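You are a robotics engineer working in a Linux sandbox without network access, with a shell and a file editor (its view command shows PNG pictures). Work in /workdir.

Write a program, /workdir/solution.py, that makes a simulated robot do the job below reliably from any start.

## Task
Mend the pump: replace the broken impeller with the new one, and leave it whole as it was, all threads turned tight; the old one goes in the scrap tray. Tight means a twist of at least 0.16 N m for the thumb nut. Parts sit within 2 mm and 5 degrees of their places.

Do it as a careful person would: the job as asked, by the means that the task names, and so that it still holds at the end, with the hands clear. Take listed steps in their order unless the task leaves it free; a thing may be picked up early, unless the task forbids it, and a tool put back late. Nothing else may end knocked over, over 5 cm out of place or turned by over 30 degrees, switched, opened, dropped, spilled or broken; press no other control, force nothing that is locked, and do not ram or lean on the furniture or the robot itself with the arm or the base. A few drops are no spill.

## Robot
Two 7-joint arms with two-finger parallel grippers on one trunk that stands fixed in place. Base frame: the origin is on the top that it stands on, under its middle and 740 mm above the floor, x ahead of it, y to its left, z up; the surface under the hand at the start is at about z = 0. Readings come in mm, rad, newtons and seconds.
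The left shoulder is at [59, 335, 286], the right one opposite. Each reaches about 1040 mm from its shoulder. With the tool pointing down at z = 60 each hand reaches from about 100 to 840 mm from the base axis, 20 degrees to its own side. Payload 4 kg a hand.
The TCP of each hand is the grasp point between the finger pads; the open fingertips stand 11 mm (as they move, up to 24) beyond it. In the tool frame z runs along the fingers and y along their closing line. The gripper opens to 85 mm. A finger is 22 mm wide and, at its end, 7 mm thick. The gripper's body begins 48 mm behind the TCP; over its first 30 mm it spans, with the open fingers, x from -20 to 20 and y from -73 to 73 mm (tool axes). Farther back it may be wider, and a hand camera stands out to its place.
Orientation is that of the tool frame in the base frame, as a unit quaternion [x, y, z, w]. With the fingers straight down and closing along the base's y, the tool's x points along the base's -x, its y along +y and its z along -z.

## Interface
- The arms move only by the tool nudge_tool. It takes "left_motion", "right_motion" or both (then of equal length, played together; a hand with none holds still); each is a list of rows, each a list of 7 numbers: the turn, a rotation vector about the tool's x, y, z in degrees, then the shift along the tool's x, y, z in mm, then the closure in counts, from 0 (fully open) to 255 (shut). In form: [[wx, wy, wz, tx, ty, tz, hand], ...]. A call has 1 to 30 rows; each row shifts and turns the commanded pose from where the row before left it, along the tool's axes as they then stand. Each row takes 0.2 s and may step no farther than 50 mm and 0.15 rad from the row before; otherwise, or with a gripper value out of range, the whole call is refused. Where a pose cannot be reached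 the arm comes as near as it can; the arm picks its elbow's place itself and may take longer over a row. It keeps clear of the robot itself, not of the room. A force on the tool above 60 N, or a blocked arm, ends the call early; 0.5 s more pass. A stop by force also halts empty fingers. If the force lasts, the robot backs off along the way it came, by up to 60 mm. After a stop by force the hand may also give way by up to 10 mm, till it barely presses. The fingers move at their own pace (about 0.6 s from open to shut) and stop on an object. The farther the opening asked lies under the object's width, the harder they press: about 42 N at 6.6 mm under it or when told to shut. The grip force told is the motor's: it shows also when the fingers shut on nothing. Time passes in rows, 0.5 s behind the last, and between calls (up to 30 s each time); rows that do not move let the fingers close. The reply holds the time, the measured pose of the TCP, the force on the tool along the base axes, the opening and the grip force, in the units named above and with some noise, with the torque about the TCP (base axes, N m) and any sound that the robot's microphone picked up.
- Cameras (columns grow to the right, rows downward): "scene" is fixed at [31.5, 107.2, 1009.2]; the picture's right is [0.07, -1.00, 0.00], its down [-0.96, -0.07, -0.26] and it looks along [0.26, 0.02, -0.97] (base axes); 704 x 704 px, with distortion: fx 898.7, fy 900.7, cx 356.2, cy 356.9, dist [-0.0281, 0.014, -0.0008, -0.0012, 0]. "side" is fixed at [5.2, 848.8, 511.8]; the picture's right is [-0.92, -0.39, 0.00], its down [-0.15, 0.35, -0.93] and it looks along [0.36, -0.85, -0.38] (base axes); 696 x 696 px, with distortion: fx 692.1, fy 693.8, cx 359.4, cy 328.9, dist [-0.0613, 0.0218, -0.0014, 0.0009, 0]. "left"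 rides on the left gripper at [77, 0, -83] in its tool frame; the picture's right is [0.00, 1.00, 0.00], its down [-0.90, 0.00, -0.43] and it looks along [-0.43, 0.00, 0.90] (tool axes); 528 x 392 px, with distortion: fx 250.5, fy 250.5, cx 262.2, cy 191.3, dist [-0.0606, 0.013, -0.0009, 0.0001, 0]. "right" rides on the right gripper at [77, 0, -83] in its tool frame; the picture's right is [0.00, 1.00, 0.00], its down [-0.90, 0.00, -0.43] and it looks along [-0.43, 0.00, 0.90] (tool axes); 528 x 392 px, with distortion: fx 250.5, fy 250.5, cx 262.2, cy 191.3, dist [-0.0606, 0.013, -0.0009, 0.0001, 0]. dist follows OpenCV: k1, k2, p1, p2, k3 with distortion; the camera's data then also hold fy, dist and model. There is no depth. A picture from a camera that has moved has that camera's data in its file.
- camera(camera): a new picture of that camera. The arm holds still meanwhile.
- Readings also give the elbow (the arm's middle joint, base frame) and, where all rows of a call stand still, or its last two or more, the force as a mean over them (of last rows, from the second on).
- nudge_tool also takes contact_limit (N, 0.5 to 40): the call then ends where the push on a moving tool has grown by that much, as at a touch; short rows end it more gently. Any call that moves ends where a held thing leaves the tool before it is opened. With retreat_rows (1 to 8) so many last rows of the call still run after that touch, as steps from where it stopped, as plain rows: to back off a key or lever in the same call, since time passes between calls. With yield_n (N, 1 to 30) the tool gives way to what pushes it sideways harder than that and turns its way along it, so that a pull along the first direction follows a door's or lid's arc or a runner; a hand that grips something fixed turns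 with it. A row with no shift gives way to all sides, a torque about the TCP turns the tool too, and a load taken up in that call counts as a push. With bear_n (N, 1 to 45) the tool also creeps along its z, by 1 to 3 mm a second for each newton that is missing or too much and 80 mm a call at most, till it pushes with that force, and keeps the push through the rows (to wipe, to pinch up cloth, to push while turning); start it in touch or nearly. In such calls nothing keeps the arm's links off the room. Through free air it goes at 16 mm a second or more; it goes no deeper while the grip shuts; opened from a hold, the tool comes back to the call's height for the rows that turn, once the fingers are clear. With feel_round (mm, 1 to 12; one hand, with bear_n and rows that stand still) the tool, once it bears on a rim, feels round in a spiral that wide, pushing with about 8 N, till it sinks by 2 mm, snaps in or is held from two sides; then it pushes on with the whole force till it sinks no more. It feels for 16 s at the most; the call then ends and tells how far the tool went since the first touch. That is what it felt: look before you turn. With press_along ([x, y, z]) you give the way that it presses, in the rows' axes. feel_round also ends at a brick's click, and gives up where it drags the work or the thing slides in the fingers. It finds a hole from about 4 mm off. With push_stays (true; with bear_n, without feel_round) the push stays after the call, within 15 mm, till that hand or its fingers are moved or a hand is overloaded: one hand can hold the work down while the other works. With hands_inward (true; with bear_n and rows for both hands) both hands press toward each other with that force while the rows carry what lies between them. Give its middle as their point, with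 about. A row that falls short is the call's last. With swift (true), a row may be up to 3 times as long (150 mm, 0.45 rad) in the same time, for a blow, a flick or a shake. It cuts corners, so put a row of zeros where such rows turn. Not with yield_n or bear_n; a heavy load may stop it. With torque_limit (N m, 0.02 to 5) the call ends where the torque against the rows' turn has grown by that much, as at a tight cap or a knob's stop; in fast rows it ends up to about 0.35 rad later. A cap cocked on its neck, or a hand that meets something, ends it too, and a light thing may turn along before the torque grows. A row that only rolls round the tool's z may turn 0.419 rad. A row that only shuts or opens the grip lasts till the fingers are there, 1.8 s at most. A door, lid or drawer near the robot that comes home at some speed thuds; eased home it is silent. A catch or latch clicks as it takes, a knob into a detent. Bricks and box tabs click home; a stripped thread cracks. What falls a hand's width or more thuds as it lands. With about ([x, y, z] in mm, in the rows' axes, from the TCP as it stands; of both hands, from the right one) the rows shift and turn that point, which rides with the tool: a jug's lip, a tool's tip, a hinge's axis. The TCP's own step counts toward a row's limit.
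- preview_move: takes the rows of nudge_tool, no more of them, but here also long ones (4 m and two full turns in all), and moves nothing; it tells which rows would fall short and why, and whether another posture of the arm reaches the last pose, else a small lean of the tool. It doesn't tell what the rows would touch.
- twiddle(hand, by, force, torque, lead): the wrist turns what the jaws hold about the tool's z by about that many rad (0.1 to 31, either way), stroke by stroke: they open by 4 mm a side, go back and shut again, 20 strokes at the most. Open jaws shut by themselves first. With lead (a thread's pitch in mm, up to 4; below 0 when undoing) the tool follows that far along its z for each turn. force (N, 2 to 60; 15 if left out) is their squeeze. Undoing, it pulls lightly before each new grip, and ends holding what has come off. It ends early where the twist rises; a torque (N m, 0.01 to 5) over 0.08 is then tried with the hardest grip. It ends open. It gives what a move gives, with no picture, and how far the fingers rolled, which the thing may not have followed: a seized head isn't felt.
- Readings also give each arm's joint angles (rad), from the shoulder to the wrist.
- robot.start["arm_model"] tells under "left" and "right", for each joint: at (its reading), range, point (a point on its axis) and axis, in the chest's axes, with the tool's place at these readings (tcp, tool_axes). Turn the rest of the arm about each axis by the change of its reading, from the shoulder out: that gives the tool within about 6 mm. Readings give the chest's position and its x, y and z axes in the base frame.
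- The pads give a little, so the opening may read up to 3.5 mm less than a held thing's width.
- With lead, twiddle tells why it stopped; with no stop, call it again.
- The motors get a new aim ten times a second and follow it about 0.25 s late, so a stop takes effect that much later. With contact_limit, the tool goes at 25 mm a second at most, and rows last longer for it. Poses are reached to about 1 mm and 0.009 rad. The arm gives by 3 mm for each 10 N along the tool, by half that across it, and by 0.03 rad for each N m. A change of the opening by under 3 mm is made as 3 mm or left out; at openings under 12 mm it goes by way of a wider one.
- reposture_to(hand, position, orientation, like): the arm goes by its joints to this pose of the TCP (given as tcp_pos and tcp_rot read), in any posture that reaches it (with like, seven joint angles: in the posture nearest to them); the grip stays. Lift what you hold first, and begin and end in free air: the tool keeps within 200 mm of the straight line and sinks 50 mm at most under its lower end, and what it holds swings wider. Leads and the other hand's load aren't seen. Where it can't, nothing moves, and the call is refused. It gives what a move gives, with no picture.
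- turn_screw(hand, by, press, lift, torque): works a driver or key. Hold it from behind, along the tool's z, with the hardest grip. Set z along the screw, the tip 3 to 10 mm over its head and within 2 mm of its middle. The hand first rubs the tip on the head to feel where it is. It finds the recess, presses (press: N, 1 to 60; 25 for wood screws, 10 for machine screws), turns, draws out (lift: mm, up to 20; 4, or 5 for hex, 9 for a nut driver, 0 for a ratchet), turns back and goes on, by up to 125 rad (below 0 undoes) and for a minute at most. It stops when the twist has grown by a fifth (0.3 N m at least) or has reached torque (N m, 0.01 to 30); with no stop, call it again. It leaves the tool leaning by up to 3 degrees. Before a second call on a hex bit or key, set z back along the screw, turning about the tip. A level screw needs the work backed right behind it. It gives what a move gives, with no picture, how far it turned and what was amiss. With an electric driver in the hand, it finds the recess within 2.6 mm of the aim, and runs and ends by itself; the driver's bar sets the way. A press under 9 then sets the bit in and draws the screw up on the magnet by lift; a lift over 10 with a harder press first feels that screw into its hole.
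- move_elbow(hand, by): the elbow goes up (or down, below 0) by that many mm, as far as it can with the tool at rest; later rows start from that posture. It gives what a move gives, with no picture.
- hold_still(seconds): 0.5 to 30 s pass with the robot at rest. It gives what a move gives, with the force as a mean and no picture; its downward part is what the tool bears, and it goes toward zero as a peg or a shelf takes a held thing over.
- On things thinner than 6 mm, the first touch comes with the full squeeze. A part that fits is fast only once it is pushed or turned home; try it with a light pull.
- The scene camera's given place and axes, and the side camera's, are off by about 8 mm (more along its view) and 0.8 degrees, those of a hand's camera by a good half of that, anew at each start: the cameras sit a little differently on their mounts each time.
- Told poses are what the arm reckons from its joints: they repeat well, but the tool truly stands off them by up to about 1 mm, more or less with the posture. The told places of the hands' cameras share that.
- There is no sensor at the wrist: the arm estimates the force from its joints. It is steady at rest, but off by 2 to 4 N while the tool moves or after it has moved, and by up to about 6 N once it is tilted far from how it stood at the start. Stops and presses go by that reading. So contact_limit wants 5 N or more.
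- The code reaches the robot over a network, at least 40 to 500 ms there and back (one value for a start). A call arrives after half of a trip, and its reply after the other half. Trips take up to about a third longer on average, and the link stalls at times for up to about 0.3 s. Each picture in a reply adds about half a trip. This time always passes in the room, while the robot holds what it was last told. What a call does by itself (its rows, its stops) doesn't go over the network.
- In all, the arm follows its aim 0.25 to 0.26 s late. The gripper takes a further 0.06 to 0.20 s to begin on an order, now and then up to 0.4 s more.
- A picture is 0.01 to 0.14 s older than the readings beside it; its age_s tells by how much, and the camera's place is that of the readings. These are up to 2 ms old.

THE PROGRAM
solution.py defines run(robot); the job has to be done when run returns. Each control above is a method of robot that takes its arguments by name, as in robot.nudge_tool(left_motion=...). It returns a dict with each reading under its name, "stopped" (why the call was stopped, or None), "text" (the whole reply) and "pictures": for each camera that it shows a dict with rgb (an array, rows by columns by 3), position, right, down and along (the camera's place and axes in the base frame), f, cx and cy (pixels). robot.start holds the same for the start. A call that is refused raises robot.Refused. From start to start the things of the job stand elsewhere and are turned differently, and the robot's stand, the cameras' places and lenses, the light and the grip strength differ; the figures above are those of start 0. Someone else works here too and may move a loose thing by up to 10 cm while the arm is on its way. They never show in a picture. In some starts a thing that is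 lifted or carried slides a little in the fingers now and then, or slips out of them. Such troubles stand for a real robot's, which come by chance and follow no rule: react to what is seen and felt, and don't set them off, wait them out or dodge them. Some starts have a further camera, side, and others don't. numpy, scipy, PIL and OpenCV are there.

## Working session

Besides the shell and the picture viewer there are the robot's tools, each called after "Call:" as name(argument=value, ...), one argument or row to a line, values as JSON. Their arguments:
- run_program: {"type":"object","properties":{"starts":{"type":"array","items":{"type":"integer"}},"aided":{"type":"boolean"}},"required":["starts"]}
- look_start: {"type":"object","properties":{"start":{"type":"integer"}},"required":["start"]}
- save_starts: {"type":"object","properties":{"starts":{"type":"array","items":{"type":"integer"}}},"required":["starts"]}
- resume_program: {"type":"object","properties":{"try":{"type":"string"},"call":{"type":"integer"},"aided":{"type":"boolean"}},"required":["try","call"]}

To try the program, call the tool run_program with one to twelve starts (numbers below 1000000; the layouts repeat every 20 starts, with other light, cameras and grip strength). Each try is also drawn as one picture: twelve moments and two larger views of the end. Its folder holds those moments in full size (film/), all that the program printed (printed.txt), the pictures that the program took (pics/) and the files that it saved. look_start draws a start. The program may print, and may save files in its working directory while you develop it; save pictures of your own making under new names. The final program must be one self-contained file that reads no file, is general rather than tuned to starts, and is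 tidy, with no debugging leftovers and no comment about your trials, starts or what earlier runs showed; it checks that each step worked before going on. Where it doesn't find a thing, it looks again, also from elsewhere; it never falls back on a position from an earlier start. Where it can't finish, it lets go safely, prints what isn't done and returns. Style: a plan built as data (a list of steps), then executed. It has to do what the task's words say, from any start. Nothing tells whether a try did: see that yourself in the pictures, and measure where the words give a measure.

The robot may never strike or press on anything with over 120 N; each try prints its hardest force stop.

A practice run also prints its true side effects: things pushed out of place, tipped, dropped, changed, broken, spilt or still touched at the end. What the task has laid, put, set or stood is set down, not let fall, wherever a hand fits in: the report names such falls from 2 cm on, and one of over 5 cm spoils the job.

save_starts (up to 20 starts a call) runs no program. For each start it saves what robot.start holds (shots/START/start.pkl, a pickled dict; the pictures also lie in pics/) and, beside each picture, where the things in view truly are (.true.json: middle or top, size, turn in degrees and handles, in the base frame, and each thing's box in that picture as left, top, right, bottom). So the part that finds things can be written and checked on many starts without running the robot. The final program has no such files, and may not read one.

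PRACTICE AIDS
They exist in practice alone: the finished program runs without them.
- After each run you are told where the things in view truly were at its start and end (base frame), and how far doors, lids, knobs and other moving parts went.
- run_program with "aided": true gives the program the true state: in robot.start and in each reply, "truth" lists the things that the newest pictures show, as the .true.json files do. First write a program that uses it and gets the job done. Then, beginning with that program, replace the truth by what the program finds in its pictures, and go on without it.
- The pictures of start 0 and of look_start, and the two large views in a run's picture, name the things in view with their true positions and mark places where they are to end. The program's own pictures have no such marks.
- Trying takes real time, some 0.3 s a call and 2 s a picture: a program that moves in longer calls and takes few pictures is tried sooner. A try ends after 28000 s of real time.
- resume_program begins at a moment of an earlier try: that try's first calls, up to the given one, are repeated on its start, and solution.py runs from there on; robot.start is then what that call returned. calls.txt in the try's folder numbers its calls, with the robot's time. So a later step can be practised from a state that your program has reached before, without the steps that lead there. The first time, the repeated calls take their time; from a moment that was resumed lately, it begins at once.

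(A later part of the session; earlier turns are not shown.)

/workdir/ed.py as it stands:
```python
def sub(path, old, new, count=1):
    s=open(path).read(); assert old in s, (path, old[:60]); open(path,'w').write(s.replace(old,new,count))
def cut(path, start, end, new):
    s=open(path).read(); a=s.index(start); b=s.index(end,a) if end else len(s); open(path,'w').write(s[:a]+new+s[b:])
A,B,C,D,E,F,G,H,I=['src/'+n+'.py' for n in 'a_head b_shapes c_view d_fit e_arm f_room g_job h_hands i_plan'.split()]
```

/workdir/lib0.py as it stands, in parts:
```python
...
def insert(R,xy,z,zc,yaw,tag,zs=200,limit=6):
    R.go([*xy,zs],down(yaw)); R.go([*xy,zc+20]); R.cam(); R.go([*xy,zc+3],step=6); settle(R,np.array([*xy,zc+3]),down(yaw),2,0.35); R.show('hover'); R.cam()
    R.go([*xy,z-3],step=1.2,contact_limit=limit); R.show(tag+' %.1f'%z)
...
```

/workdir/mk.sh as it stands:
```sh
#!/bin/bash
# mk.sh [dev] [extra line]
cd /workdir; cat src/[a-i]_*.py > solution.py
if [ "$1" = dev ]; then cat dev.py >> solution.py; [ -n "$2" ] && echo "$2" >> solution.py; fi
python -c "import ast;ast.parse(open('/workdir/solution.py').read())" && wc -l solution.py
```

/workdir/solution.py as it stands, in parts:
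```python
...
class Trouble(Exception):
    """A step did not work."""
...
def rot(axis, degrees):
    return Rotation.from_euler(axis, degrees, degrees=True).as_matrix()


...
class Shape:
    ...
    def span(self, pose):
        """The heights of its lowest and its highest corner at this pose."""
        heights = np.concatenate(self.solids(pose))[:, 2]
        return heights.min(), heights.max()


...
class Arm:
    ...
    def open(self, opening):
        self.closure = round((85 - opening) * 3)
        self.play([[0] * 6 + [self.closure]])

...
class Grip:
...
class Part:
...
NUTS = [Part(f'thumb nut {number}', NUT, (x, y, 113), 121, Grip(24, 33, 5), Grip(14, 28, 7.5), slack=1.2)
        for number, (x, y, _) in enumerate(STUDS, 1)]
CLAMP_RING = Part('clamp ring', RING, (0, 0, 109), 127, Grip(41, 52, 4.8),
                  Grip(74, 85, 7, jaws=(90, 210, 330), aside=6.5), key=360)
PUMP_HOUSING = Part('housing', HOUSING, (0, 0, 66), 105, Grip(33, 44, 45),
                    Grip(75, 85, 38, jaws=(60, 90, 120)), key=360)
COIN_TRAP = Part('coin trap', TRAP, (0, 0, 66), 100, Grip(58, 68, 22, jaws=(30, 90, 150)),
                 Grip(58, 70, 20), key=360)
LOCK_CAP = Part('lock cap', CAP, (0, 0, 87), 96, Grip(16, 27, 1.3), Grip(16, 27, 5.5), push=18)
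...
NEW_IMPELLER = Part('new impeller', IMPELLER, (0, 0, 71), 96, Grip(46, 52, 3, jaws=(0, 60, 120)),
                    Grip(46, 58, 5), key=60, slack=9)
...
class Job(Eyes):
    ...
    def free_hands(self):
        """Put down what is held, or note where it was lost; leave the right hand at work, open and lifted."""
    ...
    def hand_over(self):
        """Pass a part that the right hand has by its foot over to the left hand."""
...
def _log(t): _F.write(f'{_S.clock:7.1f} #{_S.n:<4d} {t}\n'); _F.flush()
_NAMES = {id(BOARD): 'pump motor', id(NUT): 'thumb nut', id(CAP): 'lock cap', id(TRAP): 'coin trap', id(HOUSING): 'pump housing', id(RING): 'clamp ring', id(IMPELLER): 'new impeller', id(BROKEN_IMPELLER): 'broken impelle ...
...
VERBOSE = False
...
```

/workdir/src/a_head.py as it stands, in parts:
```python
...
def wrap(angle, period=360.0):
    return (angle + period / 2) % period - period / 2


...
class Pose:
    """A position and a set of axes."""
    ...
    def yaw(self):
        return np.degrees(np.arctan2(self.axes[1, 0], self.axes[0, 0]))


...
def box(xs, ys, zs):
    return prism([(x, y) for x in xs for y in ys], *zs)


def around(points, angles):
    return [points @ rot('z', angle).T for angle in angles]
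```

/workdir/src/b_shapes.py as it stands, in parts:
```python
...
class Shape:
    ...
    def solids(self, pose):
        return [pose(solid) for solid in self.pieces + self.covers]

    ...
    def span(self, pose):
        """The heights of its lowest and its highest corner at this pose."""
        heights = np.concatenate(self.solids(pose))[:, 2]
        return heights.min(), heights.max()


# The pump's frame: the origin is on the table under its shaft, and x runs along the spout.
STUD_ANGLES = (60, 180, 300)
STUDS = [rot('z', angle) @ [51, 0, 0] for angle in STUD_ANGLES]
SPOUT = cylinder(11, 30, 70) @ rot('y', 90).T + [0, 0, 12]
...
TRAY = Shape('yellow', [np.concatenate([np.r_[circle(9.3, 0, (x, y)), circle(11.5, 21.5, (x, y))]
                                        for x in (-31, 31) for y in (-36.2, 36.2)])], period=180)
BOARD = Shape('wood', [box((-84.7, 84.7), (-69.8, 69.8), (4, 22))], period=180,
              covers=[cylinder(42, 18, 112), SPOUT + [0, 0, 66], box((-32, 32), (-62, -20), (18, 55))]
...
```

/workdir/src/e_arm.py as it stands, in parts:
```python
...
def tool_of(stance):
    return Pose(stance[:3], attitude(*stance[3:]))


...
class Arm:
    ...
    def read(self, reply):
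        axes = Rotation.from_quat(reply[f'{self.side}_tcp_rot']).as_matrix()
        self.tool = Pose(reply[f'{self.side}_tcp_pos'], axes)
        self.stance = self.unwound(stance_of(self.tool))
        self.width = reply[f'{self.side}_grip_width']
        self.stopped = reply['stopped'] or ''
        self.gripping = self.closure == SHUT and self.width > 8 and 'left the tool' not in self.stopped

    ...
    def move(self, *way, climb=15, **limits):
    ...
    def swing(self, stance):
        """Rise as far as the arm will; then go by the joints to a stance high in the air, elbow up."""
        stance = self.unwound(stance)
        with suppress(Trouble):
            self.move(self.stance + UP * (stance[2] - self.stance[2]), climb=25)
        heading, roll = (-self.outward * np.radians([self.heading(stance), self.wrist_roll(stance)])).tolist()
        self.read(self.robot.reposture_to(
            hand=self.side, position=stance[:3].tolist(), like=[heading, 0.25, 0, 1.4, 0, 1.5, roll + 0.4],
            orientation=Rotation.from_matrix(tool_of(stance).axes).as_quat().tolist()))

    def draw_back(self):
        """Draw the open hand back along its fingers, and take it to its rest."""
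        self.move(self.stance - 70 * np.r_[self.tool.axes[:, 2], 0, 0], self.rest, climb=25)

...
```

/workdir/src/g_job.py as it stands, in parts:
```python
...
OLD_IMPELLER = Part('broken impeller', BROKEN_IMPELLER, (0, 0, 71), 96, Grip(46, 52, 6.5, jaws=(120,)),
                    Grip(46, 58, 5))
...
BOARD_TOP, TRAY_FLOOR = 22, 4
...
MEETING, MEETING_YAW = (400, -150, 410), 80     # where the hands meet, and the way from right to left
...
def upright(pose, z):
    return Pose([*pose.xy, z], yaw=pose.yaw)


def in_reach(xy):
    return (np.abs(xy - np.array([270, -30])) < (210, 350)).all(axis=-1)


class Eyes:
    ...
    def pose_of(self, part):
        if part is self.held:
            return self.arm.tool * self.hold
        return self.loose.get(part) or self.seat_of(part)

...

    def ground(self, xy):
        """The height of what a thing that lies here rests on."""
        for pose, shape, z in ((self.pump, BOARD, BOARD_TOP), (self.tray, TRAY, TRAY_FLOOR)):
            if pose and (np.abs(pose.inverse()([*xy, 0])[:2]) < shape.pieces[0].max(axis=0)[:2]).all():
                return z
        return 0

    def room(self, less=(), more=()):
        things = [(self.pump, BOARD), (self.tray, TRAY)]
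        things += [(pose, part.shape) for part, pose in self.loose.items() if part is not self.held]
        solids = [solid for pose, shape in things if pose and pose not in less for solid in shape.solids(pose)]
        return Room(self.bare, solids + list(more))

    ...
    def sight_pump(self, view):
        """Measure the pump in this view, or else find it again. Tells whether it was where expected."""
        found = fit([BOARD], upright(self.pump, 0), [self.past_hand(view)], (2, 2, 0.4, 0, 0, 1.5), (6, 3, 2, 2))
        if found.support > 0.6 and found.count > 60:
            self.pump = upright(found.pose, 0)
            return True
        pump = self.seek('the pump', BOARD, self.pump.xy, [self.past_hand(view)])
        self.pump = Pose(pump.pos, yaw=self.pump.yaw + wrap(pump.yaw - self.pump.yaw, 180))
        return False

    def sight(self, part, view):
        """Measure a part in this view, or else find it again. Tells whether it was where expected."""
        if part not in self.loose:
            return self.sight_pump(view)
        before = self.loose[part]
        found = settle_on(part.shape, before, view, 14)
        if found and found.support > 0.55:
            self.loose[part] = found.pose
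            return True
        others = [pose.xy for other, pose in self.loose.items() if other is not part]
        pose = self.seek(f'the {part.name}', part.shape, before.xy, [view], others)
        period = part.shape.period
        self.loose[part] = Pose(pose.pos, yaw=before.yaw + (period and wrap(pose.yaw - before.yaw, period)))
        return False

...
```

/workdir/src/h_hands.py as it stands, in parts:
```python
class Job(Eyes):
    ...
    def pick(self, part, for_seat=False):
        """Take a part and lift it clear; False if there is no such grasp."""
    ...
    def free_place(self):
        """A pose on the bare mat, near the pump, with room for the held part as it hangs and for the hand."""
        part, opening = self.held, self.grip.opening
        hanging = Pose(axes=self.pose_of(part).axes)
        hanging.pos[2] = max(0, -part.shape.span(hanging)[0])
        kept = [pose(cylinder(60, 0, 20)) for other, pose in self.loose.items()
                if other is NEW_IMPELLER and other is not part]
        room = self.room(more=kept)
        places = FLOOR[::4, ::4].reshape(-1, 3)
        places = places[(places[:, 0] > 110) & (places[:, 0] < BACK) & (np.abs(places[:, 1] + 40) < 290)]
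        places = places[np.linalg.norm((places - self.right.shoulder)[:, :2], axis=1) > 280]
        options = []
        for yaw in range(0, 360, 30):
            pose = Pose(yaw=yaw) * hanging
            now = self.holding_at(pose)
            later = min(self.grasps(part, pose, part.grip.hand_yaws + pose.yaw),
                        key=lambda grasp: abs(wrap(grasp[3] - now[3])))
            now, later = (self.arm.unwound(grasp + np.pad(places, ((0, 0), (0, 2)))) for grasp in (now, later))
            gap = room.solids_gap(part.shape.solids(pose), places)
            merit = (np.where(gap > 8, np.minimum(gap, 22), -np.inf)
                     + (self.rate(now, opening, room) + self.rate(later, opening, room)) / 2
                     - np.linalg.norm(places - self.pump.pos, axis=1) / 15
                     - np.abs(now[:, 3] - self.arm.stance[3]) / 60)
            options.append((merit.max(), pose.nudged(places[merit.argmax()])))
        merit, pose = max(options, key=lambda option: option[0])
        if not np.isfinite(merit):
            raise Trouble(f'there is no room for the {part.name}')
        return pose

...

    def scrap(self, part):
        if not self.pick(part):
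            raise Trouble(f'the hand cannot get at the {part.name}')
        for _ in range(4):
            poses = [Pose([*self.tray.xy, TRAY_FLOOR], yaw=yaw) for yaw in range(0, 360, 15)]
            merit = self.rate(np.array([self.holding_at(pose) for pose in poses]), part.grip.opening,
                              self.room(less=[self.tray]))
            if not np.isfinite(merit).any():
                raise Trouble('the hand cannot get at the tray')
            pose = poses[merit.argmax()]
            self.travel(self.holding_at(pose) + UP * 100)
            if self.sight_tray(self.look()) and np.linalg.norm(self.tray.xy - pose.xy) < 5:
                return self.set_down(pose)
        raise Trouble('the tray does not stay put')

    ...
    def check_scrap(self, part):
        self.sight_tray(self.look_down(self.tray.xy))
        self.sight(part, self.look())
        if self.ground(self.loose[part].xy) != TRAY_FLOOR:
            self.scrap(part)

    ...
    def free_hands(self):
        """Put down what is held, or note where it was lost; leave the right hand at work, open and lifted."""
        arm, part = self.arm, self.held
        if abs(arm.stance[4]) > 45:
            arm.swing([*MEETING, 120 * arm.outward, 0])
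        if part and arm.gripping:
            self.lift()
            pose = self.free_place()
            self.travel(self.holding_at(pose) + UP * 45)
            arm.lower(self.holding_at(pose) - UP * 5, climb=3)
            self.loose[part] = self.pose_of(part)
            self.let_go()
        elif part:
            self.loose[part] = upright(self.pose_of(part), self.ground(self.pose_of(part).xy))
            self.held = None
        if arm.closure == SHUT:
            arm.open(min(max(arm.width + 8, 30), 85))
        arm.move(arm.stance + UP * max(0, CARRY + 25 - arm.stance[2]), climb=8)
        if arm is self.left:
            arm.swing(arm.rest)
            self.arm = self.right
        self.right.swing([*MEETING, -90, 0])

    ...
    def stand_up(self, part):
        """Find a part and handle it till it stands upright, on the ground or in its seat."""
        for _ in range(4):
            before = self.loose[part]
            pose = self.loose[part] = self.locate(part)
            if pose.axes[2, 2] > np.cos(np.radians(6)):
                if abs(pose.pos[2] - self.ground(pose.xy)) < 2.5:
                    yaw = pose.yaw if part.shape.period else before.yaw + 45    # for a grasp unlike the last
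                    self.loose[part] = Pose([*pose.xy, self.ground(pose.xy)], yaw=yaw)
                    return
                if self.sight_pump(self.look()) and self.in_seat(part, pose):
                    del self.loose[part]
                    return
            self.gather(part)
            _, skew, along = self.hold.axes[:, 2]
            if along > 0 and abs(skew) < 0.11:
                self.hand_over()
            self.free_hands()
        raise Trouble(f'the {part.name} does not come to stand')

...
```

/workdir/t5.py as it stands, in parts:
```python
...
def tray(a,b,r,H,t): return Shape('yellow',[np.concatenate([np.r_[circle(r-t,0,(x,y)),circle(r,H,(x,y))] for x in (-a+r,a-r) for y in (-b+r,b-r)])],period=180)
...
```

```bash
cd /workdir; awk '/== put on the new impeller/{f=1} f' runs/038_start161/trace.txt | sed -E 's/ +/ /g' | grep -v "sight_pump\|lift fit" | cut -c1-210 | tail -120
```

```text
 928.5 #432 == put on the new impeller
 937.2 #436 sight new impeller s=0.97 n=115 at=[135.9 -38.4 -0. ] d=[-0.2 -0.1 -0. ] err=[-0.1 0.6] dyaw=-0 z=0 tilt=0
 940.8 #439 sight new impeller s=0.92 n=154 at=[136.2 -38.5 -0. ] d=[ 0.4 -0.2 -0. ] err=[0.2 0.5] dyaw=-0 z=0 tilt=0
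 947.0 #444 take_hold new impeller s=0.97 n=141 at=[135.6 -39.1 -0. ] yaw=-19.4 d=[-0.6 -0.5 -0. ] err=[-0.4 -0.1] dyaw=-0 z=0 tilt=0
 947.0 #444 HOLD new impeller hold=[-1.3 0. 24.8] w=45.9 ff=33.2 stance=[ 137. -38.7 24.8 -169.4 0.2] q=[ 1.3 0.6 -0. 2.3 0.1 0.2 -1.2]
 952.5 #447 check_hold z=152.2 hold=[-1.3 0. 24.8] s=0.85 err=[-0.2 -0.5] dyaw=-1 z=152 tilt=0
 955.5 #449 check_hold z=105.4 hold=[-1.3 0. 24.8] s=0.98 err=[-1.1 -0.8] dyaw=-0 z=105 tilt=0
 959.6 #453 settle off=[-0.2 0.5 0.4 -0.1 0.2]
 965.0 #455 lower short=7.1 off=[ 0.1 -0.1] F=[-1.1 0. 1.3]
 965.0 #456 check_hold z=73.1 hold=[-1.3 0. 24.8] s=0.87 err=[-0.1 -0.3] dyaw=-0 z=73 tilt=0
 970.6 #460 above_seat new impeller -0.0 s=0.89 err=[-0.8 0.9] dyaw=-1 z=71 tilt=0
 970.6 #460 == put on the lock cap
 976.2 #464 sight lock cap s=1.00 n=33 at=[ 349.4 -200.1 0. ] d=[-0.2 0. 0. ] err=[-0.6 -0.1] dyaw=-0 z=0 tilt=0
 979.8 #467 sight lock cap s=1.00 n=49 at=[ 349.7 -200.4 0. ] d=[ 0.3 -0.3 0. ] err=[-0.3 -0.4] dyaw=-0 z=0 tilt=0
 984.5 #471 take_hold lock cap s=0.88 n=21 at=[ 349.9 -200.6 0. ] yaw=-128.3 d=[ 0.2 -0.2 0. ] err=[-0.1 0.4] dyaw=-0 z=0 tilt=0
 984.5 #471 HOLD lock cap hold=[-0.1 0.4 25.1] w=15.9 ff=32.8 stance=[ 349.7 -200.2 25.1 -128.3 0.1] q=[ 0.4 0.6 -0.1 2.3 0.2 0.3 0.3]
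 989.6 #474 check_hold z=151.5 hold=[-0.1 0.4 25.1] s=1.00 err=[-0.1 0.7] dyaw=-0 z=151 tilt=0
 992.6 #476 check_hold z=105.8 hold=[-0.1 0.4 25.1] s=1.00 err=[ 0.2 -0.5] dyaw=-0 z=106 tilt=0
 997.1 #478 !nudge_tool ['heard: snap'] stopped in row 12 (right hand): the force on the tool changed by as much as was asked; the commanded pose now lies on the row's line, as far along as the tool got rolled=
 998.9 #479 lower short=11.1 off=[ 0.8 -0.5] F=[ 0.1 -0.8 0.7]
 998.9 #480 check_hold z=87.1 hold=[-0.1 0.4 25.1] s=0.68 err=[0.4 0.5] dyaw=-1 z=87 tilt=0
 1004.3 #484 above_seat lock cap -0.2 s=1.00 err=[-0.8 0.7] dyaw=-0 z=87 tilt=0
 1004.3 #484 == put on the coin trap
 1010.0 #488 sight coin trap s=0.97 n=162 at=[289.1 170.7 -0. ] d=[-0.3 -0.2 0. ] err=[-0.9 0.7] dyaw=-0 z=0 tilt=0
 1013.6 #491 sight coin trap s=0.92 n=201 at=[289.5 171. -0. ] d=[0.4 0.3 0. ] err=[-0.5 1. ] dyaw=-0 z=0 tilt=0
 1017.6 #495 settle off=[-0.2 0.5 1.1 0. 0.2]
 1022.3 #498 take_hold coin trap s=0.90 n=176 at=[289.7 170.7 0. ] yaw=-98.5 d=[ 0.1 -0.3 0. ] err=[-0.3 0.7] dyaw=-0 z=0 tilt=0
 1022.3 #498 HOLD coin trap hold=[-0.7 0. 40.6] w=58.1 ff=32.5 stance=[289.7 171.4 40.6 -98.4 -0.1] q=[ 1. 0.9 -0.3 1.4 0.3 0.9 0. ]
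 1027.8 #501 check_hold z=151.3 hold=[-0.7 0. 40.6] s=0.88 err=[0.5 0.1] dyaw=-0 z=151 tilt=0
 1030.6 #503 check_hold z=109.9 hold=[-0.7 0. 40.6] s=0.89 err=[-0.3 0.1] dyaw=0 z=110 tilt=0
 1038.6 #506 lower short=5.0 off=[0.2 0. ] F=[0.2 0.4 1.3]
 1038.6 #507 check_hold z=66.0 hold=[-0.7 0. 40.6] s=0.92 err=[-0.7 0.9] dyaw=-0 z=66 tilt=0
 1044.0 #511 above_seat coin trap -0.3 s=0.92 err=[-1.1 0.7] dyaw=-0 z=66 tilt=0
 1044.0 #511 == put on the housing
 1049.0 #515 sight pump housing s=1.00 n=200 at=[219.9 100.5 -0. ] d=[-0. 0. 0.] err=[-0.3 0.4] dyaw=-0 z=0 tilt=0
 1052.8 #518 sight pump housing s=1.00 n=213 at=[220.4 100.8 0. ] d=[0.5 0.4 0. ] err=[0.1 0.8] dyaw=-0 z=0 tilt=0
 1059.1 #522 take_hold pump housing s=1.00 n=195 at=[220.4 100.6 0.1] yaw=-98.2 d=[ 0. -0.2 0.1] err=[-0.8 0.5] dyaw=-0 z=0 tilt=0
 1059.1 #522 HOLD housing hold=[-0.4 -0.2 67.6] w=32.9 ff=33.2 stance=[220.6 101. 67.7 -83.4 0. ] q=[ 0.9 0.7 -0.4 1.8 0.4 0.7 0.1]
 1064.4 #525 check_hold z=152.2 hold=[-0.4 -0.2 67.6] s=0.86 err=[-0.7 0.7] dyaw=1 z=152 tilt=0
 1067.0 #527 check_hold z=114.9 hold=[-0.4 -0.2 67.6] s=0.88 err=[-0.9 1.3] dyaw=1 z=115 tilt=0
 1075.4 #530 lower short=5.3 off=[ 0.1 -0.4] F=[-0.6 0.2 0.3]
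 1075.4 #531 check_hold z=66.3 hold=[-0.4 -0.2 67.6] s=0.72 err=[-0.4 0.5] dyaw=1 z=66 tilt=0
 1080.6 #535 above_seat housing 0.1 s=1.00 err=[-0. 0.8] dyaw=-0 z=66 tilt=0
 1086.2 #537 check_spout pump housing s=0.94 n=210 at=[319. -48.2 66. ] d=[-0.2 -0.3 0. ] err=[-0.2 0.8] dyaw=-0 z=66 tilt=0
 1086.2 #537 == put on the clamp ring
 1095.6 #541 sight clamp ring s=0.99 n=297 at=[389.2 150.3 0. ] d=[-0.1 0.2 0. ] err=[-0.2 0.8] dyaw=-0 z=0 tilt=0
 1099.3 #544 sight clamp ring s=1.00 n=327 at=[389.5 150.3 0. ] d=[ 0.3 -0. 0. ] err=[0.2 0.8] dyaw=-0 z=0 tilt=0
 1103.5 #548 settle off=[ 0.3 0.8 -0.5 -0. 0.1]
 1107.3 #551 take_hold clamp ring s=0.98 n=294 at=[389.4 150.4 0.1] yaw=21.5 d=[-0.1 0.1 0.1] err=[0. 0.8] dyaw=-0 z=0 tilt=0
 1107.3 #551 HOLD clamp ring hold=[ 0.3 0.1 26.8] w=40.3 ff=32.8 stance=[389.6 150. 26.9 -68.2 -0.2] q=[ 0.7 1. -0.5 1.3 0.5 1. 0.6]
 1114.6 #554 check_hold z=152.7 hold=[ 0.3 0.1 26.8] s=0.54 err=[0.4 0.1] dyaw=-0 z=152 tilt=1
 1116.4 #556 check_hold z=137.1 hold=[ 0.3 0.1 26.8] s=0.48 err=[ 0.9 -0.3] dyaw=-0 z=137 tilt=0
 1122.3 #559 lower short=5.5 off=[ 0.1 -0.2] F=[ 0. -1.3 0.8]
 1122.3 #560 check_hold z=109.5 hold=[ 0.3 0.1 26.8] s=0.43 err=[ 0.5 -0.7] dyaw=1 z=109 tilt=0
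 1127.4 #564 above_seat clamp ring 0.7 s=0.61 err=[ 0.1 -0.2] dyaw=1 z=109 tilt=0
 1127.4 #564 == screw on thumb nut 3
 1135.0 #568 sight thumb nut s=0.83 n=55 at=[299.7 89.4 0. ] d=[-0.2 0.1 0. ] err=[-0.3 0.4] dyaw=159 z=0 tilt=0
 1138.8 #571 sight thumb nut s=0.93 n=84 at=[299.8 89.6 0. ] d=[0.2 0.2 0. ] err=[-0.2 0.6] dyaw=159 z=0 tilt=0
 1145.0 #576 take_hold thumb nut s=0.99 n=70 at=[299.8 89.4 0. ] yaw=-158.1 d=[-0. -0.3 0. ] err=[-0.2 0.4] dyaw=159 z=0 tilt=0
 1145.0 #576 HOLD thumb nut 3 hold=[ 0.1 0.4 28.6] w=23.7 ff=32.3 stance=[299.6 89.2 28.6 -68. 0.1] q=[ 0.7 0.8 -0.5 1.7 0.5 0.7 0.5]
 1151.1 #579 check_hold z=152.2 hold=[ 0.1 0.4 28.6] s=1.00 err=[-0.2 0.3] dyaw=159 z=152 tilt=1
 1153.2 #581 check_hold z=130.6 hold=[ 0.1 0.4 28.6] s=0.99 err=[-0.9 0.2] dyaw=159 z=131 tilt=0
 1157.8 #584 lower short=4.9 off=[ 0.2 -0.3] F=[ 0.3 -0.3 1.2]
 1157.8 #585 check_hold z=119.0 hold=[ 0.1 0.4 28.6] s=0.99 err=[-0.7 0.1] dyaw=160 z=119 tilt=0
 1300.6 #633 above_seat thumb nut 3 0.2 s=0.94 err=[-0.4 0.1] dyaw=104 z=113 tilt=0
 1300.6 #633 == screw on thumb nut 2
 1305.9 #635 sight thumb nut s=0.91 n=59 at=[359.6 69.7 0. ] d=[-0.3 -0.1 0. ] err=[-0.4 0.7] dyaw=161 z=0 tilt=0
 1309.5 #638 sight thumb nut s=0.90 n=84 at=[359.7 69.9 0. ] d=[0.1 0.3 0. ] err=[-0.3 0.9] dyaw=161 z=0 tilt=0
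 1315.6 #643 take_hold thumb nut s=0.93 n=66 at=[359.5 70.1 0. ] yaw=171.2 d=[-0.2 0.2 0. ] err=[-0.5 0.1] dyaw=161 z=0 tilt=0
 1315.6 #643 HOLD thumb nut 2 hold=[ 0.3 0.2 28.9] w=23.7 ff=32.4 stance=[359.3 69.9 28.9 -84.1 0.2] q=[ 0.7 0.8 -0.4 1.6 0.4 0.7 0.4]
 1322.1 #646 check_hold z=152.3 hold=[ 0.3 0.2 28.9] s=0.91 err=[-0.7 0.6] dyaw=161 z=152 tilt=0
 1324.1 #648 check_hold z=130.5 hold=[ 0.3 0.2 28.9] s=0.99 err=[0.1 0.8] dyaw=161 z=131 tilt=0
 1328.5 #651 lower short=4.8 off=[ 0. -0.] F=[0. 0.4 1.1]
 1328.5 #652 check_hold z=118.9 hold=[ 0.3 0.2 28.9] s=0.99 err=[-0.4 0.3] dyaw=161 z=119 tilt=0
 1471.0 #698 above_seat thumb nut 2 0.3 s=0.95 err=[-0.3 0.6] dyaw=121 z=113 tilt=0
 1471.0 #698 == screw on thumb nut 1
 1479.0 #701 sight thumb nut s=0.71 n=46 at=[220.1 -9.9 0. ] d=[-0.3 -0. 0. ] err=[-0.9 0.1] dyaw=156 z=0 tilt=0
 1482.9 #704 sight thumb nut s=0.91 n=83 at=[220.4 -9.9 0. ] d=[ 0.3 -0. 0. ] err=[-0.6 0.1] dyaw=156 z=0 tilt=0
 1489.0 #709 take_hold thumb nut s=0.96 n=69 at=[220. -9.6 0. ] yaw=-128.3 d=[-0.4 0.3 0. ] err=[-1. 0.4] dyaw=156 z=0 tilt=0
 1489.0 #709 HOLD thumb nut 1 hold=[ 0.2 0.7 28.1] w=23.7 ff=32.4 stance=[220.2 -10.1 28.1 -8. -0.1] q=[ 0.8 0.7 -0.5 2.1 0.7 0.5 1.2]
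 1494.3 #712 check_hold z=152.1 hold=[ 0.2 0.7 28.1] s=0.97 err=[-0.7 0.1] dyaw=156 z=152 tilt=0
 1496.4 #714 check_hold z=130.6 hold=[ 0.2 0.7 28.1] s=0.93 err=[-1.2 0.5] dyaw=156 z=131 tilt=0
 1501.2 #717 lower short=4.8 off=[-0. -0.4] F=[-0.1 -0.1 1.7]
 1501.2 #718 check_hold z=118.9 hold=[ 0.2 0.7 28.1] s=0.99 err=[-1.2 0.4] dyaw=157 z=119 tilt=0
 1654.4 #775 above_seat thumb nut 1 -0.2 s=0.88 err=[-0.8 0.8] dyaw=98 z=113 tilt=0
 1654.4 #775 == tighten thumb nut 1
 1668.2 #784 settle off=[-0.4 -0.1 0. 0. 0.2]
 1670.9 #785 RANGE [-141. 30.] pump [319.0, -50.0] -100.0 nuts [(1, 262.0), (2, 239.0), (3, 256.0)]
 1682.6 #786 !twiddle the twist at the wrist rose to the torque asked for rolled=0.035 p=[358. -82.4 140.9] w=35.1 q=[ 0.2 0.5 -0.7 1.9 0.4 0.9 2.4]
 1690.7 #790 == tighten thumb nut 2
 1702.2 #799 settle off=[ 0.4 -0.6 -0.2 0.3 0.1]
 1704.9 #800 RANGE [-202. -2.] pump [319.0, -50.0] -100.0 nuts [(1, 259.0), (2, 239.0), (3, 256.0)]
 1712.4 #801 !twiddle None rolled=1.484 p=[328.2 1.1 141.6] w=35.1 q=[ 0.7 0.5 -0.3 1.8 0.2 0.9 0.6]
 1725.8 #803 !twiddle None rolled=1.484 p=[327.9 1.3 141.4] w=35.1 q=[ 0.6 0.5 -0.4 1.8 0.3 0.9 0.5]
 1741.7 #805 !twiddle the twist at the wrist rose to the torque asked for rolled=0.297 p=[327.6 0.9 142.1] w=35.1 q=[ 0.4 0.6 -0.7 1.8 0.5 0.9 1.4]
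 1750.7 #809 == tighten thumb nut 3
 1762.7 #818 settle off=[-0.4 -0. 0.3 0. -0. ]
 1765.4 #819 RANGE [-202. -2.] pump [319.0, -50.0] -100.0 nuts [(1, 259.0), (2, 57.0), (3, 256.0)]
 1777.4 #820 !twiddle the twist at the wrist rose to the torque asked for rolled=0.035 p=[271.2 -66.5 142. ] w=35.1 q=[ 0.4 0.4 -0.7 2.1 0.4 0.8 1.7]
 1782.0 #823 !nudge_tool stopped in row 7 (right hand): the torque grew by the amount asked; the commanded pose is now the measured one rolled=None p=[270.5 -65.9 141.3] w=23.3 q=[ 0.5 0.4 -0.6 2.1 0.3 0.8 1.2]
 1783.1 #824 == tighten thumb nut 1 once more
 1796.9 #834 RANGE [-141. 30.] pump [319.0, -49.0] -100.0 nuts [(1, 259.0), (2, 57.0), (3, 256.0)]
 1808.7 #835 !twiddle the twist at the wrist rose to the torque asked for rolled=0.035 p=[357.4 -82.4 141.8] w=35.1 q=[ 0.1 0.5 -0.8 1.9 0.5 0.9 2.4]
 1816.5 #839 == tighten thumb nut 2 once more
 1828.6 #847 RANGE [-202. -2.] pump [319.0, -49.0] -100.0 nuts [(1, 259.0), (2, 57.0), (3, 256.0)]
 1840.2 #848 !twiddle the twist at the wrist rose to the torque asked for rolled=0.0 p=[327.7 1. 140.9] w=35.1 q=[ 0.5 0.6 -0.6 1.8 0.4 0.9 1.8]
 1845.9 #851 !nudge_tool stopped in row 10 (right hand): the torque grew by the amount asked; the commanded pose is now the measured one rolled=None p=[327.8 1.4 141.4] w=23.7 q=[ 0.6 0.5 -0.4 1.8 0.2 0.9 1. ]
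 1847.0 #852 == tighten thumb nut 3 once more
 1857.9 #859 RANGE [-202. -2.] pump [319.0, -49.0] -100.0 nuts [(1, 259.0), (2, 57.0), (3, 256.0)]
 1869.7 #860 !twiddle the twist at the wrist rose to the torque asked for rolled=0.035 p=[270.8 -66. 141.7] w=35.1 q=[ 0.4 0.4 -0.6 2.1 0.3 0.8 1.8]
 1878.0 #864 == see that thumb nut 1 sits in its place
 1880.3 #866 above_seat thumb nut 1 -0.0 s=0.94 err=[-1.2 -0.3] dyaw=101 z=113 tilt=0
 1880.3 #866 == see that thumb nut 2 sits in its place
 1882.1 #868 above_seat thumb nut 2 -1.0 s=0.96 err=[-0.8 0.1] dyaw=-57 z=113 tilt=0
 1882.1 #868 == see that thumb nut 3 sits in its place
 1883.8 #870 above_seat thumb nut 3 -1.0 s=0.91 err=[-1. 0.8] dyaw=105 z=113 tilt=0
 1883.8 #870 == see that the broken impeller is in the tray
 1886.9 #872 sight_tray scrap tray s=1.00 n=143 at=[111. 148.9 0. ] d=[ 0.7 -0. 0. ] err=[-1. 0.9] dyaw=0 z=0 tilt=0
 1886.9 #873 sight broken impeller s=0.93 n=71 at=[108.6 149.7 4. ] d=[-0.1 -0.4 0. ] err=[-1.4 0.7] dyaw=0 z=4 tilt=0
 1886.9 #873 == take the hand away
```

```bash
cd /workdir; awk '/== put on the coin trap/{f=1} f' runs/038_start163/trace.txt | sed -E 's/ +/ /g' | grep -E "== |check_hold|above_seat|lower short|twiddle" | cut -c1-170 | head -70
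```

```text
 984.4 #487 == put on the coin trap
 1006.3 #504 check_hold z=151.7 hold=[-0.3 0. 41.7] s=0.84 err=[-0.8 -0.4] dyaw=45 z=152 tilt=0
 1009.0 #506 check_hold z=109.7 hold=[-0.3 0. 41.7] s=0.95 err=[-0.9 -1.1] dyaw=46 z=110 tilt=0
 1017.3 #510 lower short=4.9 off=[0.5 0.7] F=[ 0.3 -1.7 0.9]
 1017.3 #511 check_hold z=65.9 hold=[-0.3 0. 41.7] s=0.88 err=[-0.2 -0.5] dyaw=46 z=66 tilt=0
 1022.9 #515 above_seat coin trap -1.8 s=0.96 err=[-1.8 -1.4] dyaw=46 z=66 tilt=0
 1022.9 #515 == put on the housing
 1043.1 #529 check_hold z=151.8 hold=[-0.1 0. 68.9] s=0.81 err=[-0.3 -1.1] dyaw=-0 z=152 tilt=0
 1045.5 #531 check_hold z=115.5 hold=[-0.1 0. 68.9] s=0.83 err=[-1.1 -1.1] dyaw=-0 z=115 tilt=0
 1055.8 #537 lower short=5.1 off=[0.2 0.3] F=[-0.1 -0.7 0.3]
 1055.8 #538 check_hold z=66.1 hold=[-0.1 0. 68.9] s=0.77 err=[-0.1 -0.8] dyaw=-1 z=66 tilt=0
 1060.7 #542 above_seat housing -1.2 s=0.96 err=[-0.8 -1.6] dyaw=-0 z=66 tilt=0
 1065.8 #544 == put on the clamp ring
 1090.8 #561 check_hold z=152.8 hold=[ 0.5 -0.1 26.4] s=0.74 err=[-0.5 -0.9] dyaw=-0 z=152 tilt=1
 1092.5 #563 check_hold z=136.3 hold=[ 0.5 -0.1 26.4] s=0.66 err=[-1.1 -0.4] dyaw=-0 z=136 tilt=0
 1100.8 #569 lower short=5.4 off=[0.3 0.3] F=[ 0.3 -2.6 -0.7]
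 1100.8 #570 check_hold z=109.4 hold=[ 0.5 -0.1 26.4] s=0.64 err=[-1.4 -0.9] dyaw=-0 z=109 tilt=0
 1105.7 #574 above_seat clamp ring -0.4 s=0.63 err=[-1.9 -0.8] dyaw=0 z=109 tilt=0
 1105.7 #574 == screw on thumb nut 3
 1127.7 #588 check_hold z=152.1 hold=[ 0.7 -0.4 27.8] s=0.99 err=[-0.7 -0.7] dyaw=160 z=152 tilt=0
 1129.5 #590 check_hold z=131.0 hold=[ 0.7 -0.4 27.8] s=0.94 err=[-0.1 -0.7] dyaw=160 z=131 tilt=0
 1136.0 #596 lower short=4.8 off=[-0.7 -0. ] F=[-0.6 -0.4 0.4]
 1136.0 #597 check_hold z=118.9 hold=[ 0.7 -0.4 27.8] s=0.97 err=[-0.9 -0.9] dyaw=160 z=119 tilt=0
 1280.8 #643 above_seat thumb nut 3 0.1 s=0.94 err=[-0.3 -1. ] dyaw=107 z=113 tilt=0
 1280.8 #643 == screw on thumb nut 2
 1303.3 #658 check_hold z=152.3 hold=[ 0.5 -0. 28.2] s=0.82 err=[ 0.1 -0.1] dyaw=163 z=152 tilt=0
 1305.1 #660 check_hold z=130.8 hold=[ 0.5 -0. 28.2] s=0.89 err=[-0.1 -0.2] dyaw=162 z=130 tilt=0
 1312.0 #666 lower short=4.8 off=[0.1 0.5] F=[ 0.7 -1.9 0.7]
 1312.0 #667 check_hold z=118.9 hold=[ 0.5 -0. 28.2] s=0.84 err=[-0.6 -0.8] dyaw=163 z=119 tilt=0
 1455.2 #716 above_seat thumb nut 2 0.3 s=0.97 err=[-1.1 -0.6] dyaw=107 z=113 tilt=0
 1455.2 #716 == screw on thumb nut 1
 1477.1 #731 check_hold z=151.8 hold=[ 0.3 0.2 29.1] s=0.97 err=[0.2 0. ] dyaw=163 z=152 tilt=0
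 1479.0 #733 check_hold z=131.1 hold=[ 0.3 0.2 29.1] s=0.93 err=[-0.1 -0.5] dyaw=163 z=131 tilt=0
 1486.0 #739 lower short=4.8 off=[ 0.7 -0.2] F=[ 1. -0.5 -1. ]
 1486.0 #740 check_hold z=118.9 hold=[ 0.3 0.2 29.1] s=0.96 err=[-0.5 -0. ] dyaw=164 z=119 tilt=0
 1627.5 #787 above_seat thumb nut 1 -0.0 s=0.94 err=[-0.7 -1. ] dyaw=104 z=113 tilt=0
 1627.5 #787 == tighten thumb nut 1
 1650.7 #797 !twiddle None rolled=1.484 p=[ 321.8 -127.3 141.4] w=35.2 q=[ 0.5 0.3 -0.2 2.1 0.1 0.7 0.6]
 1665.1 #799 !twiddle the twist at the wrist rose to the torque asked for rolled=0.035 p=[ 322.1 -127.3 141.6] w=35.2 q=[ 0.3 0.3 -0.5 2.1 0.2 0.7 1.7]
 1673.0 #803 == tighten thumb nut 2
 1693.8 #811 !twiddle None rolled=1.484 p=[271.6 -56.4 141.5] w=35.2 q=[ 0.7 0.3 -0.3 2.1 0.2 0.7 0.5]
 1708.2 #813 !twiddle the twist at the wrist rose to the torque asked for rolled=0.035 p=[271.4 -55.6 142. ] w=35.2 q=[ 0.4 0.4 -0.7 2.1 0.4 0.8 1.7]
 1716.2 #817 == tighten thumb nut 3
 1744.2 #828 !twiddle the twist at the wrist rose to the torque asked for rolled=1.047 p=[ 234.2 -135.7 142.1] w=35.6 q=[ 0.6 0.2 -0.2 2.3 0.1 0.7 0.8]
 1752.3 #832 == tighten thumb nut 1 once more
 1774.6 #840 !twiddle the twist at the wrist rose to the torque asked for rolled=0.297 p=[ 322.8 -128.1 141.1] w=36.0 q=[ 0.4 0.3 -0.3 2.1 0.1 0.7 1.7]
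 1782.9 #844 == tighten thumb nut 2 once more
 1809.2 #855 !twiddle the twist at the wrist rose to the torque asked for rolled=0.035 p=[272.4 -55.7 141.4] w=36.0 q=[ 0.7 0.3 -0.3 2.1 0.1 0.7 1.8]
 1816.6 #859 == tighten thumb nut 3 once more
 1840.3 #867 !twiddle the twist at the wrist rose to the torque asked for rolled=0.035 p=[ 234.1 -135.5 141.3] w=36.0 q=[ 0.9 0.2 0. 2.3 -0. 0.7 2. ]
 1847.3 #871 == see that thumb nut 1 sits in its place
 1849.6 #873 above_seat thumb nut 1 -0.3 s=0.89 err=[-1. -0.6] dyaw=-154 z=113 tilt=0
 1849.6 #873 == see that thumb nut 2 sits in its place
 1851.0 #875 above_seat thumb nut 2 0.0 s=0.81 err=[-0.6 -1.3] dyaw=-174 z=113 tilt=0
 1851.0 #875 == see that thumb nut 3 sits in its place
 1852.5 #877 above_seat thumb nut 3 -0.6 s=0.82 err=[-1. -1.5] dyaw=-172 z=113 tilt=0
 1852.5 #877 == see that the broken impeller is in the tray
 1854.8 #880 == take the hand away
```

```bash
cd /workdir; cat > /tmp/p2.py <<'E'
import sys; sys.path.insert(0,'/workdir')
from ed import *
sub(B, '''        return heights.min(), heights.max()
''', '''        return heights.min(), heights.max()

    def least_turned(self, pose, yaw):
        """The upright pose that looks like this one and is turned least from a yaw."""
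        return Pose(pose.pos, yaw=yaw + (self.period and wrap(pose.yaw - yaw, self.period)))
''')
sub(B, '''BOARD = Shape(''', '''TRAY_WALLS = Shape('yellow', around(box((39, 42.5), (-47.7, 47.7), (0, 21.5)), (0, 180))
                   + around(box((-42.5, 42.5), (44.2, 47.7), (0, 21.5)), (0, 180)))
BOARD = Shape(''')
sub(E, '''        self.read(self.robot.reposture_to(
            hand=self.side, position=stance[:3].tolist(), like=[heading, 0.25, 0, 1.4, 0, 1.5, roll + 0.4],
            orientation=Rotation.from_matrix(tool_of(stance).axes).as_quat().tolist()))
''', '''        try:
            self.read(self.robot.reposture_to(
                hand=self.side, position=stance[:3].tolist(), like=[heading, 0.25, 0, 1.4, 0, 1.5, roll + 0.4],
                orientation=Rotation.from_matrix(tool_of(stance).axes).as_quat().tolist()))
        except self.robot.Refused:
            self.move(stance)
''')
sub(G, "(np.abs(xy - np.array([270, -30])) < (210, 350))", "(np.abs(xy - np.array([255, -30])) < (235, 350))")
sub(G, "things = [(self.pump, BOARD), (self.tray, TRAY)]\n", "things = [(self.pump, BOARD), (self.tray, TRAY_WALLS)]\n")
sub(G, "self.pump = Pose(pump.pos, yaw=self.pump.yaw + wrap(pump.yaw - self.pump.yaw, 180))", "self.pump = BOARD.least_turned(pump, self.pump.yaw)")
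sub(G, '''        period = part.shape.period
        self.loose[part] = Pose(pose.pos, yaw=before.yaw + (period and wrap(pose.yaw - before.yaw, period)))
''', '''        self.loose[part] = part.shape.least_turned(pose, before.yaw)
''')
sub(G, '''    def ground(self, xy):''', '''    def in_tray(self, part):
        return np.linalg.norm(self.pose_of(part).xy - self.tray.xy) < 28

    def ground(self, xy):''')
sub(H, "room = self.room(more=kept)", "room = self.room(more=kept + TRAY.solids(self.tray))")
sub(H, '''    def scrap(self, part):
        if not self.pick(part):
            raise''', '''    def scrap(self, part):
        if not self.pick(part):
            if self.in_tray(part):
                return
            raise''')
sub(H, '''        if self.ground(self.loose[part].xy) != TRAY_FLOOR:
''', '''        if not self.in_tray(part):
''')
sub(H, '''            arm.swing([*MEETING, 120 * arm.outward, 0])
''', '''            arm.move(np.r_[arm.stance[:4], 0])
            arm.swing([*MEETING, 120 * arm.outward, 0])
''')
sub(H, '''                    yaw = pose.yaw if part.shape.period else before.yaw + 45    # for a grasp unlike the last
                    self.loose[part] = Pose([*pose.xy, self.ground(pose.xy)], yaw=yaw)
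''', '''                    yaw = before.yaw + 45 * (part is OLD_IMPELLER)      # try other vanes than the last time
                    self.loose[part] = part.shape.least_turned(upright(pose, self.ground(pose.xy)), yaw)
''')
E
python /tmp/p2.py && ./mk.sh dev && ls runs/038_start142 | grep state; sed -n '408,415p' runs/038_start142/calls.txt; grep -n "==" runs/038_start142/trace.txt | tail -12
```

```text
1697 solution.py
state_0000.pkl
state_0004.pkl
state_0018.pkl
state_0101.pkl
state_0173.pkl
state_0244.pkl
state_0270.pkl
state_0296.pkl
state_0321.pkl
state_0344.pkl
state_0369.pkl
state_0395.pkl
state_0409.pkl
state_0448.pkl
state_0449.pkl
state_0450.pkl
408 807.0 s nudge_tool
409 809.6 s nudge_tool
410 810.8 s nudge_tool
411 811.6 s nudge_tool
412 814.1 s nudge_tool
413 817.7 s reposture_to
414 821.4 s nudge_tool
415 821.4 s camera
36:  408.0 #173  == unscrew thumb nut 3
52:  589.6 #244  == take off the clamp ring
65:  621.4 #270  == take off the housing
79:  656.0 #296  == take off the coin trap
92:  689.9 #321  == take off the lock cap
106:  721.2 #344  == put the broken impeller in the scrap tray
120:  753.9 #369  == put on the new impeller
134:  792.1 #395  == put on the lock cap
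141:  809.6 #409  == put things right
152:  888.2 #448  == put things right
154:  889.0 #449  == put things right
156:  890.0 #450  == let go
```

```bash
cd /workdir; cat > e20.py <<'E'

from dataclasses import replace
def _flip(j, part):
    if part in _DONE: return
    _DONE.append(part)
    top, foot, H = part.grip, part.foot_grip, part.shape.span(Pose())[1]
    part.grip = replace(top, tips=max(top.tips, foot.tips + 2), jaws=top.jaws if part is NEW_IMPELLER else foot.jaws)
    flip = Pose([0, 0, H], rot('x', 180))
    v = Part('virtual', Shape(part.shape.colour, [flip(p) for p in part.shape.pieces]), part.seat, part.mouth,
             Grip(foot.width, foot.opening, H - foot.tips), Grip(top.width, top.opening, H - part.grip.tips))
    _NAMES[id(v.shape)] = 'virtual'
    try: ok = j.pick(part)
    finally: part.grip = top
    if not ok: return
    j.hold = j.hold * flip; j.held = v; j.loose[v] = j.loose.pop(part); j.check_hold = lambda view: 0
    try: j.hand_over(); j.free_hands()
    finally:
        del j.check_hold; j.loose[part] = upright(j.loose.pop(v), 0)
        if j.held is v: j.held = part; j.hold = j.hold * flip
    _log(f"DROP {part.name} flipped at {j.loose[part].xy}")
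    raise Trouble('dropped')
def _left(j):
    j.left.stance[3] = 0; j.left.move(j.left.rest)
_DONE = []; VERBOSE = True
PLAN = [('take off the lock cap', _left)] + [(p.name, _flip, p) for p in (NUTS[0], COIN_TRAP, NEW_IMPELLER, LOCK_CAP, CLAMP_RING, PUMP_HOUSING)]
E
./mk.sh dev "RESUME='/workdir/runs/022_start116/state_0305.pkl'"; cat e20.py >> solution.py; python -c "
exec(compile(open('/workdir/solution.py').read(),'s','exec'),{'__name__':'__main__'}); print('ok')"
```

```text
1698 solution.py
ok
```

Call:
resume_program(
  try="022_start116",
  call=305,
  aided=true,
)

```text
start 116: the program ran to its end; ended at 2194 s after 649 calls; force stops 0; side effects: none; picture: runs/039_start116/film.png
truly, at the start (base frame, mm): pump motor middle [309.0, -59.0, 61.0], turned -84.0 degrees; new impeller middle [316.0, -232.0, 8.0], turned -31.0 degrees; coin trap middle [309.0, -59.0, 86.0], turned -84.0 degrees; pump housing middle [311.0, -75.0, 97.0], turned -84.0 degrees; clamp ring middle [308.0, -47.0, 116.0], turned -84.0 degrees; lock cap middle [309.0, -59.0, 94.0], turned -84.0 degrees; thumb nut middle [356.0, -80.0, 123.0], turned -84.0 degrees; thumb nut middle [304.0, -8.0, 123.0], turned -84.0 degrees; thumb nut middle [268.0, -88.0, 123.0], turned -84.0 degrees; broken impeller middle [309.0, -59.0, 79.0], turned -84.0 degrees; scrap tray top [147.0, 62.0, 4.0], turned -75.0 degrees; prize wheel leaflet middle [675.0, -187.0, 133.0], turned 0.0 degrees; pump leaflet middle [589.0, 140.0, 133.0], turned -90.0 degrees; crown middle [415.0, 190.0, 9.0], turned -90.0 degrees; wheel stand middle [531.0, -410.0, 50.0], turned 0.0 degrees; small tier middle [310.0, 195.0, 12.0], turned -90.0 degrees
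truly, at the end (base frame, mm): pump motor middle [309.0, -59.0, 61.0], turned -85.0 degrees; new impeller middle [330.0, -190.0, 8.0], turned 17.0 degrees; coin trap middle [428.0, -30.0, 20.0], turned -26.0 degrees; pump housing middle [239.0, 113.0, 31.0], turned -95.0 degrees; clamp ring middle [388.0, 81.0, 8.0], turned -1.0 degrees; lock cap middle [458.0, 61.0, 7.0], turned -173.0 degrees; thumb nut middle [160.0, -69.0, 11.0], turned -67.0 degrees; thumb nut middle [301.0, 70.0, 11.0], turned 51.0 degrees; thumb nut middle [181.0, -20.0, 11.0], turned 58.0 degrees; broken impeller middle [309.0, -59.0, 79.0], turned -85.0 degrees; scrap tray top [147.0, 62.0, 4.0], turned -75.0 degrees; switch knob middle [220.0, 215.0, 9.0], turned -20.0 degrees; small tier middle [310.0, 195.0, 12.0], turned -90.0 degrees; scrap tray middle [147.0, 62.0, 11.0], turned -75.0 degrees; crown middle [415.0, 190.0, 9.0], turned -90.0 degrees; medium tier middle [253.0, 320.0, 13.0], turned -90.0 degrees
809 Could not thumb nut 1: dropped
1045 Could not coin trap: dropped
1288 Could not new impeller: dropped
1462 Could not lock cap: the fingers are empty
1464 Could not put things right: the fingers are empty
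1592 Could not put things right: the lock cap is not to be seen
1715 Could not put things right: the lock cap is not to be seen
1808 Could not clamp ring: dropped
2051 Could not housing: dropped
The pump is mended.
robot 2194 s, real 917 s, cpu 75, calls 649, pictures 147
```

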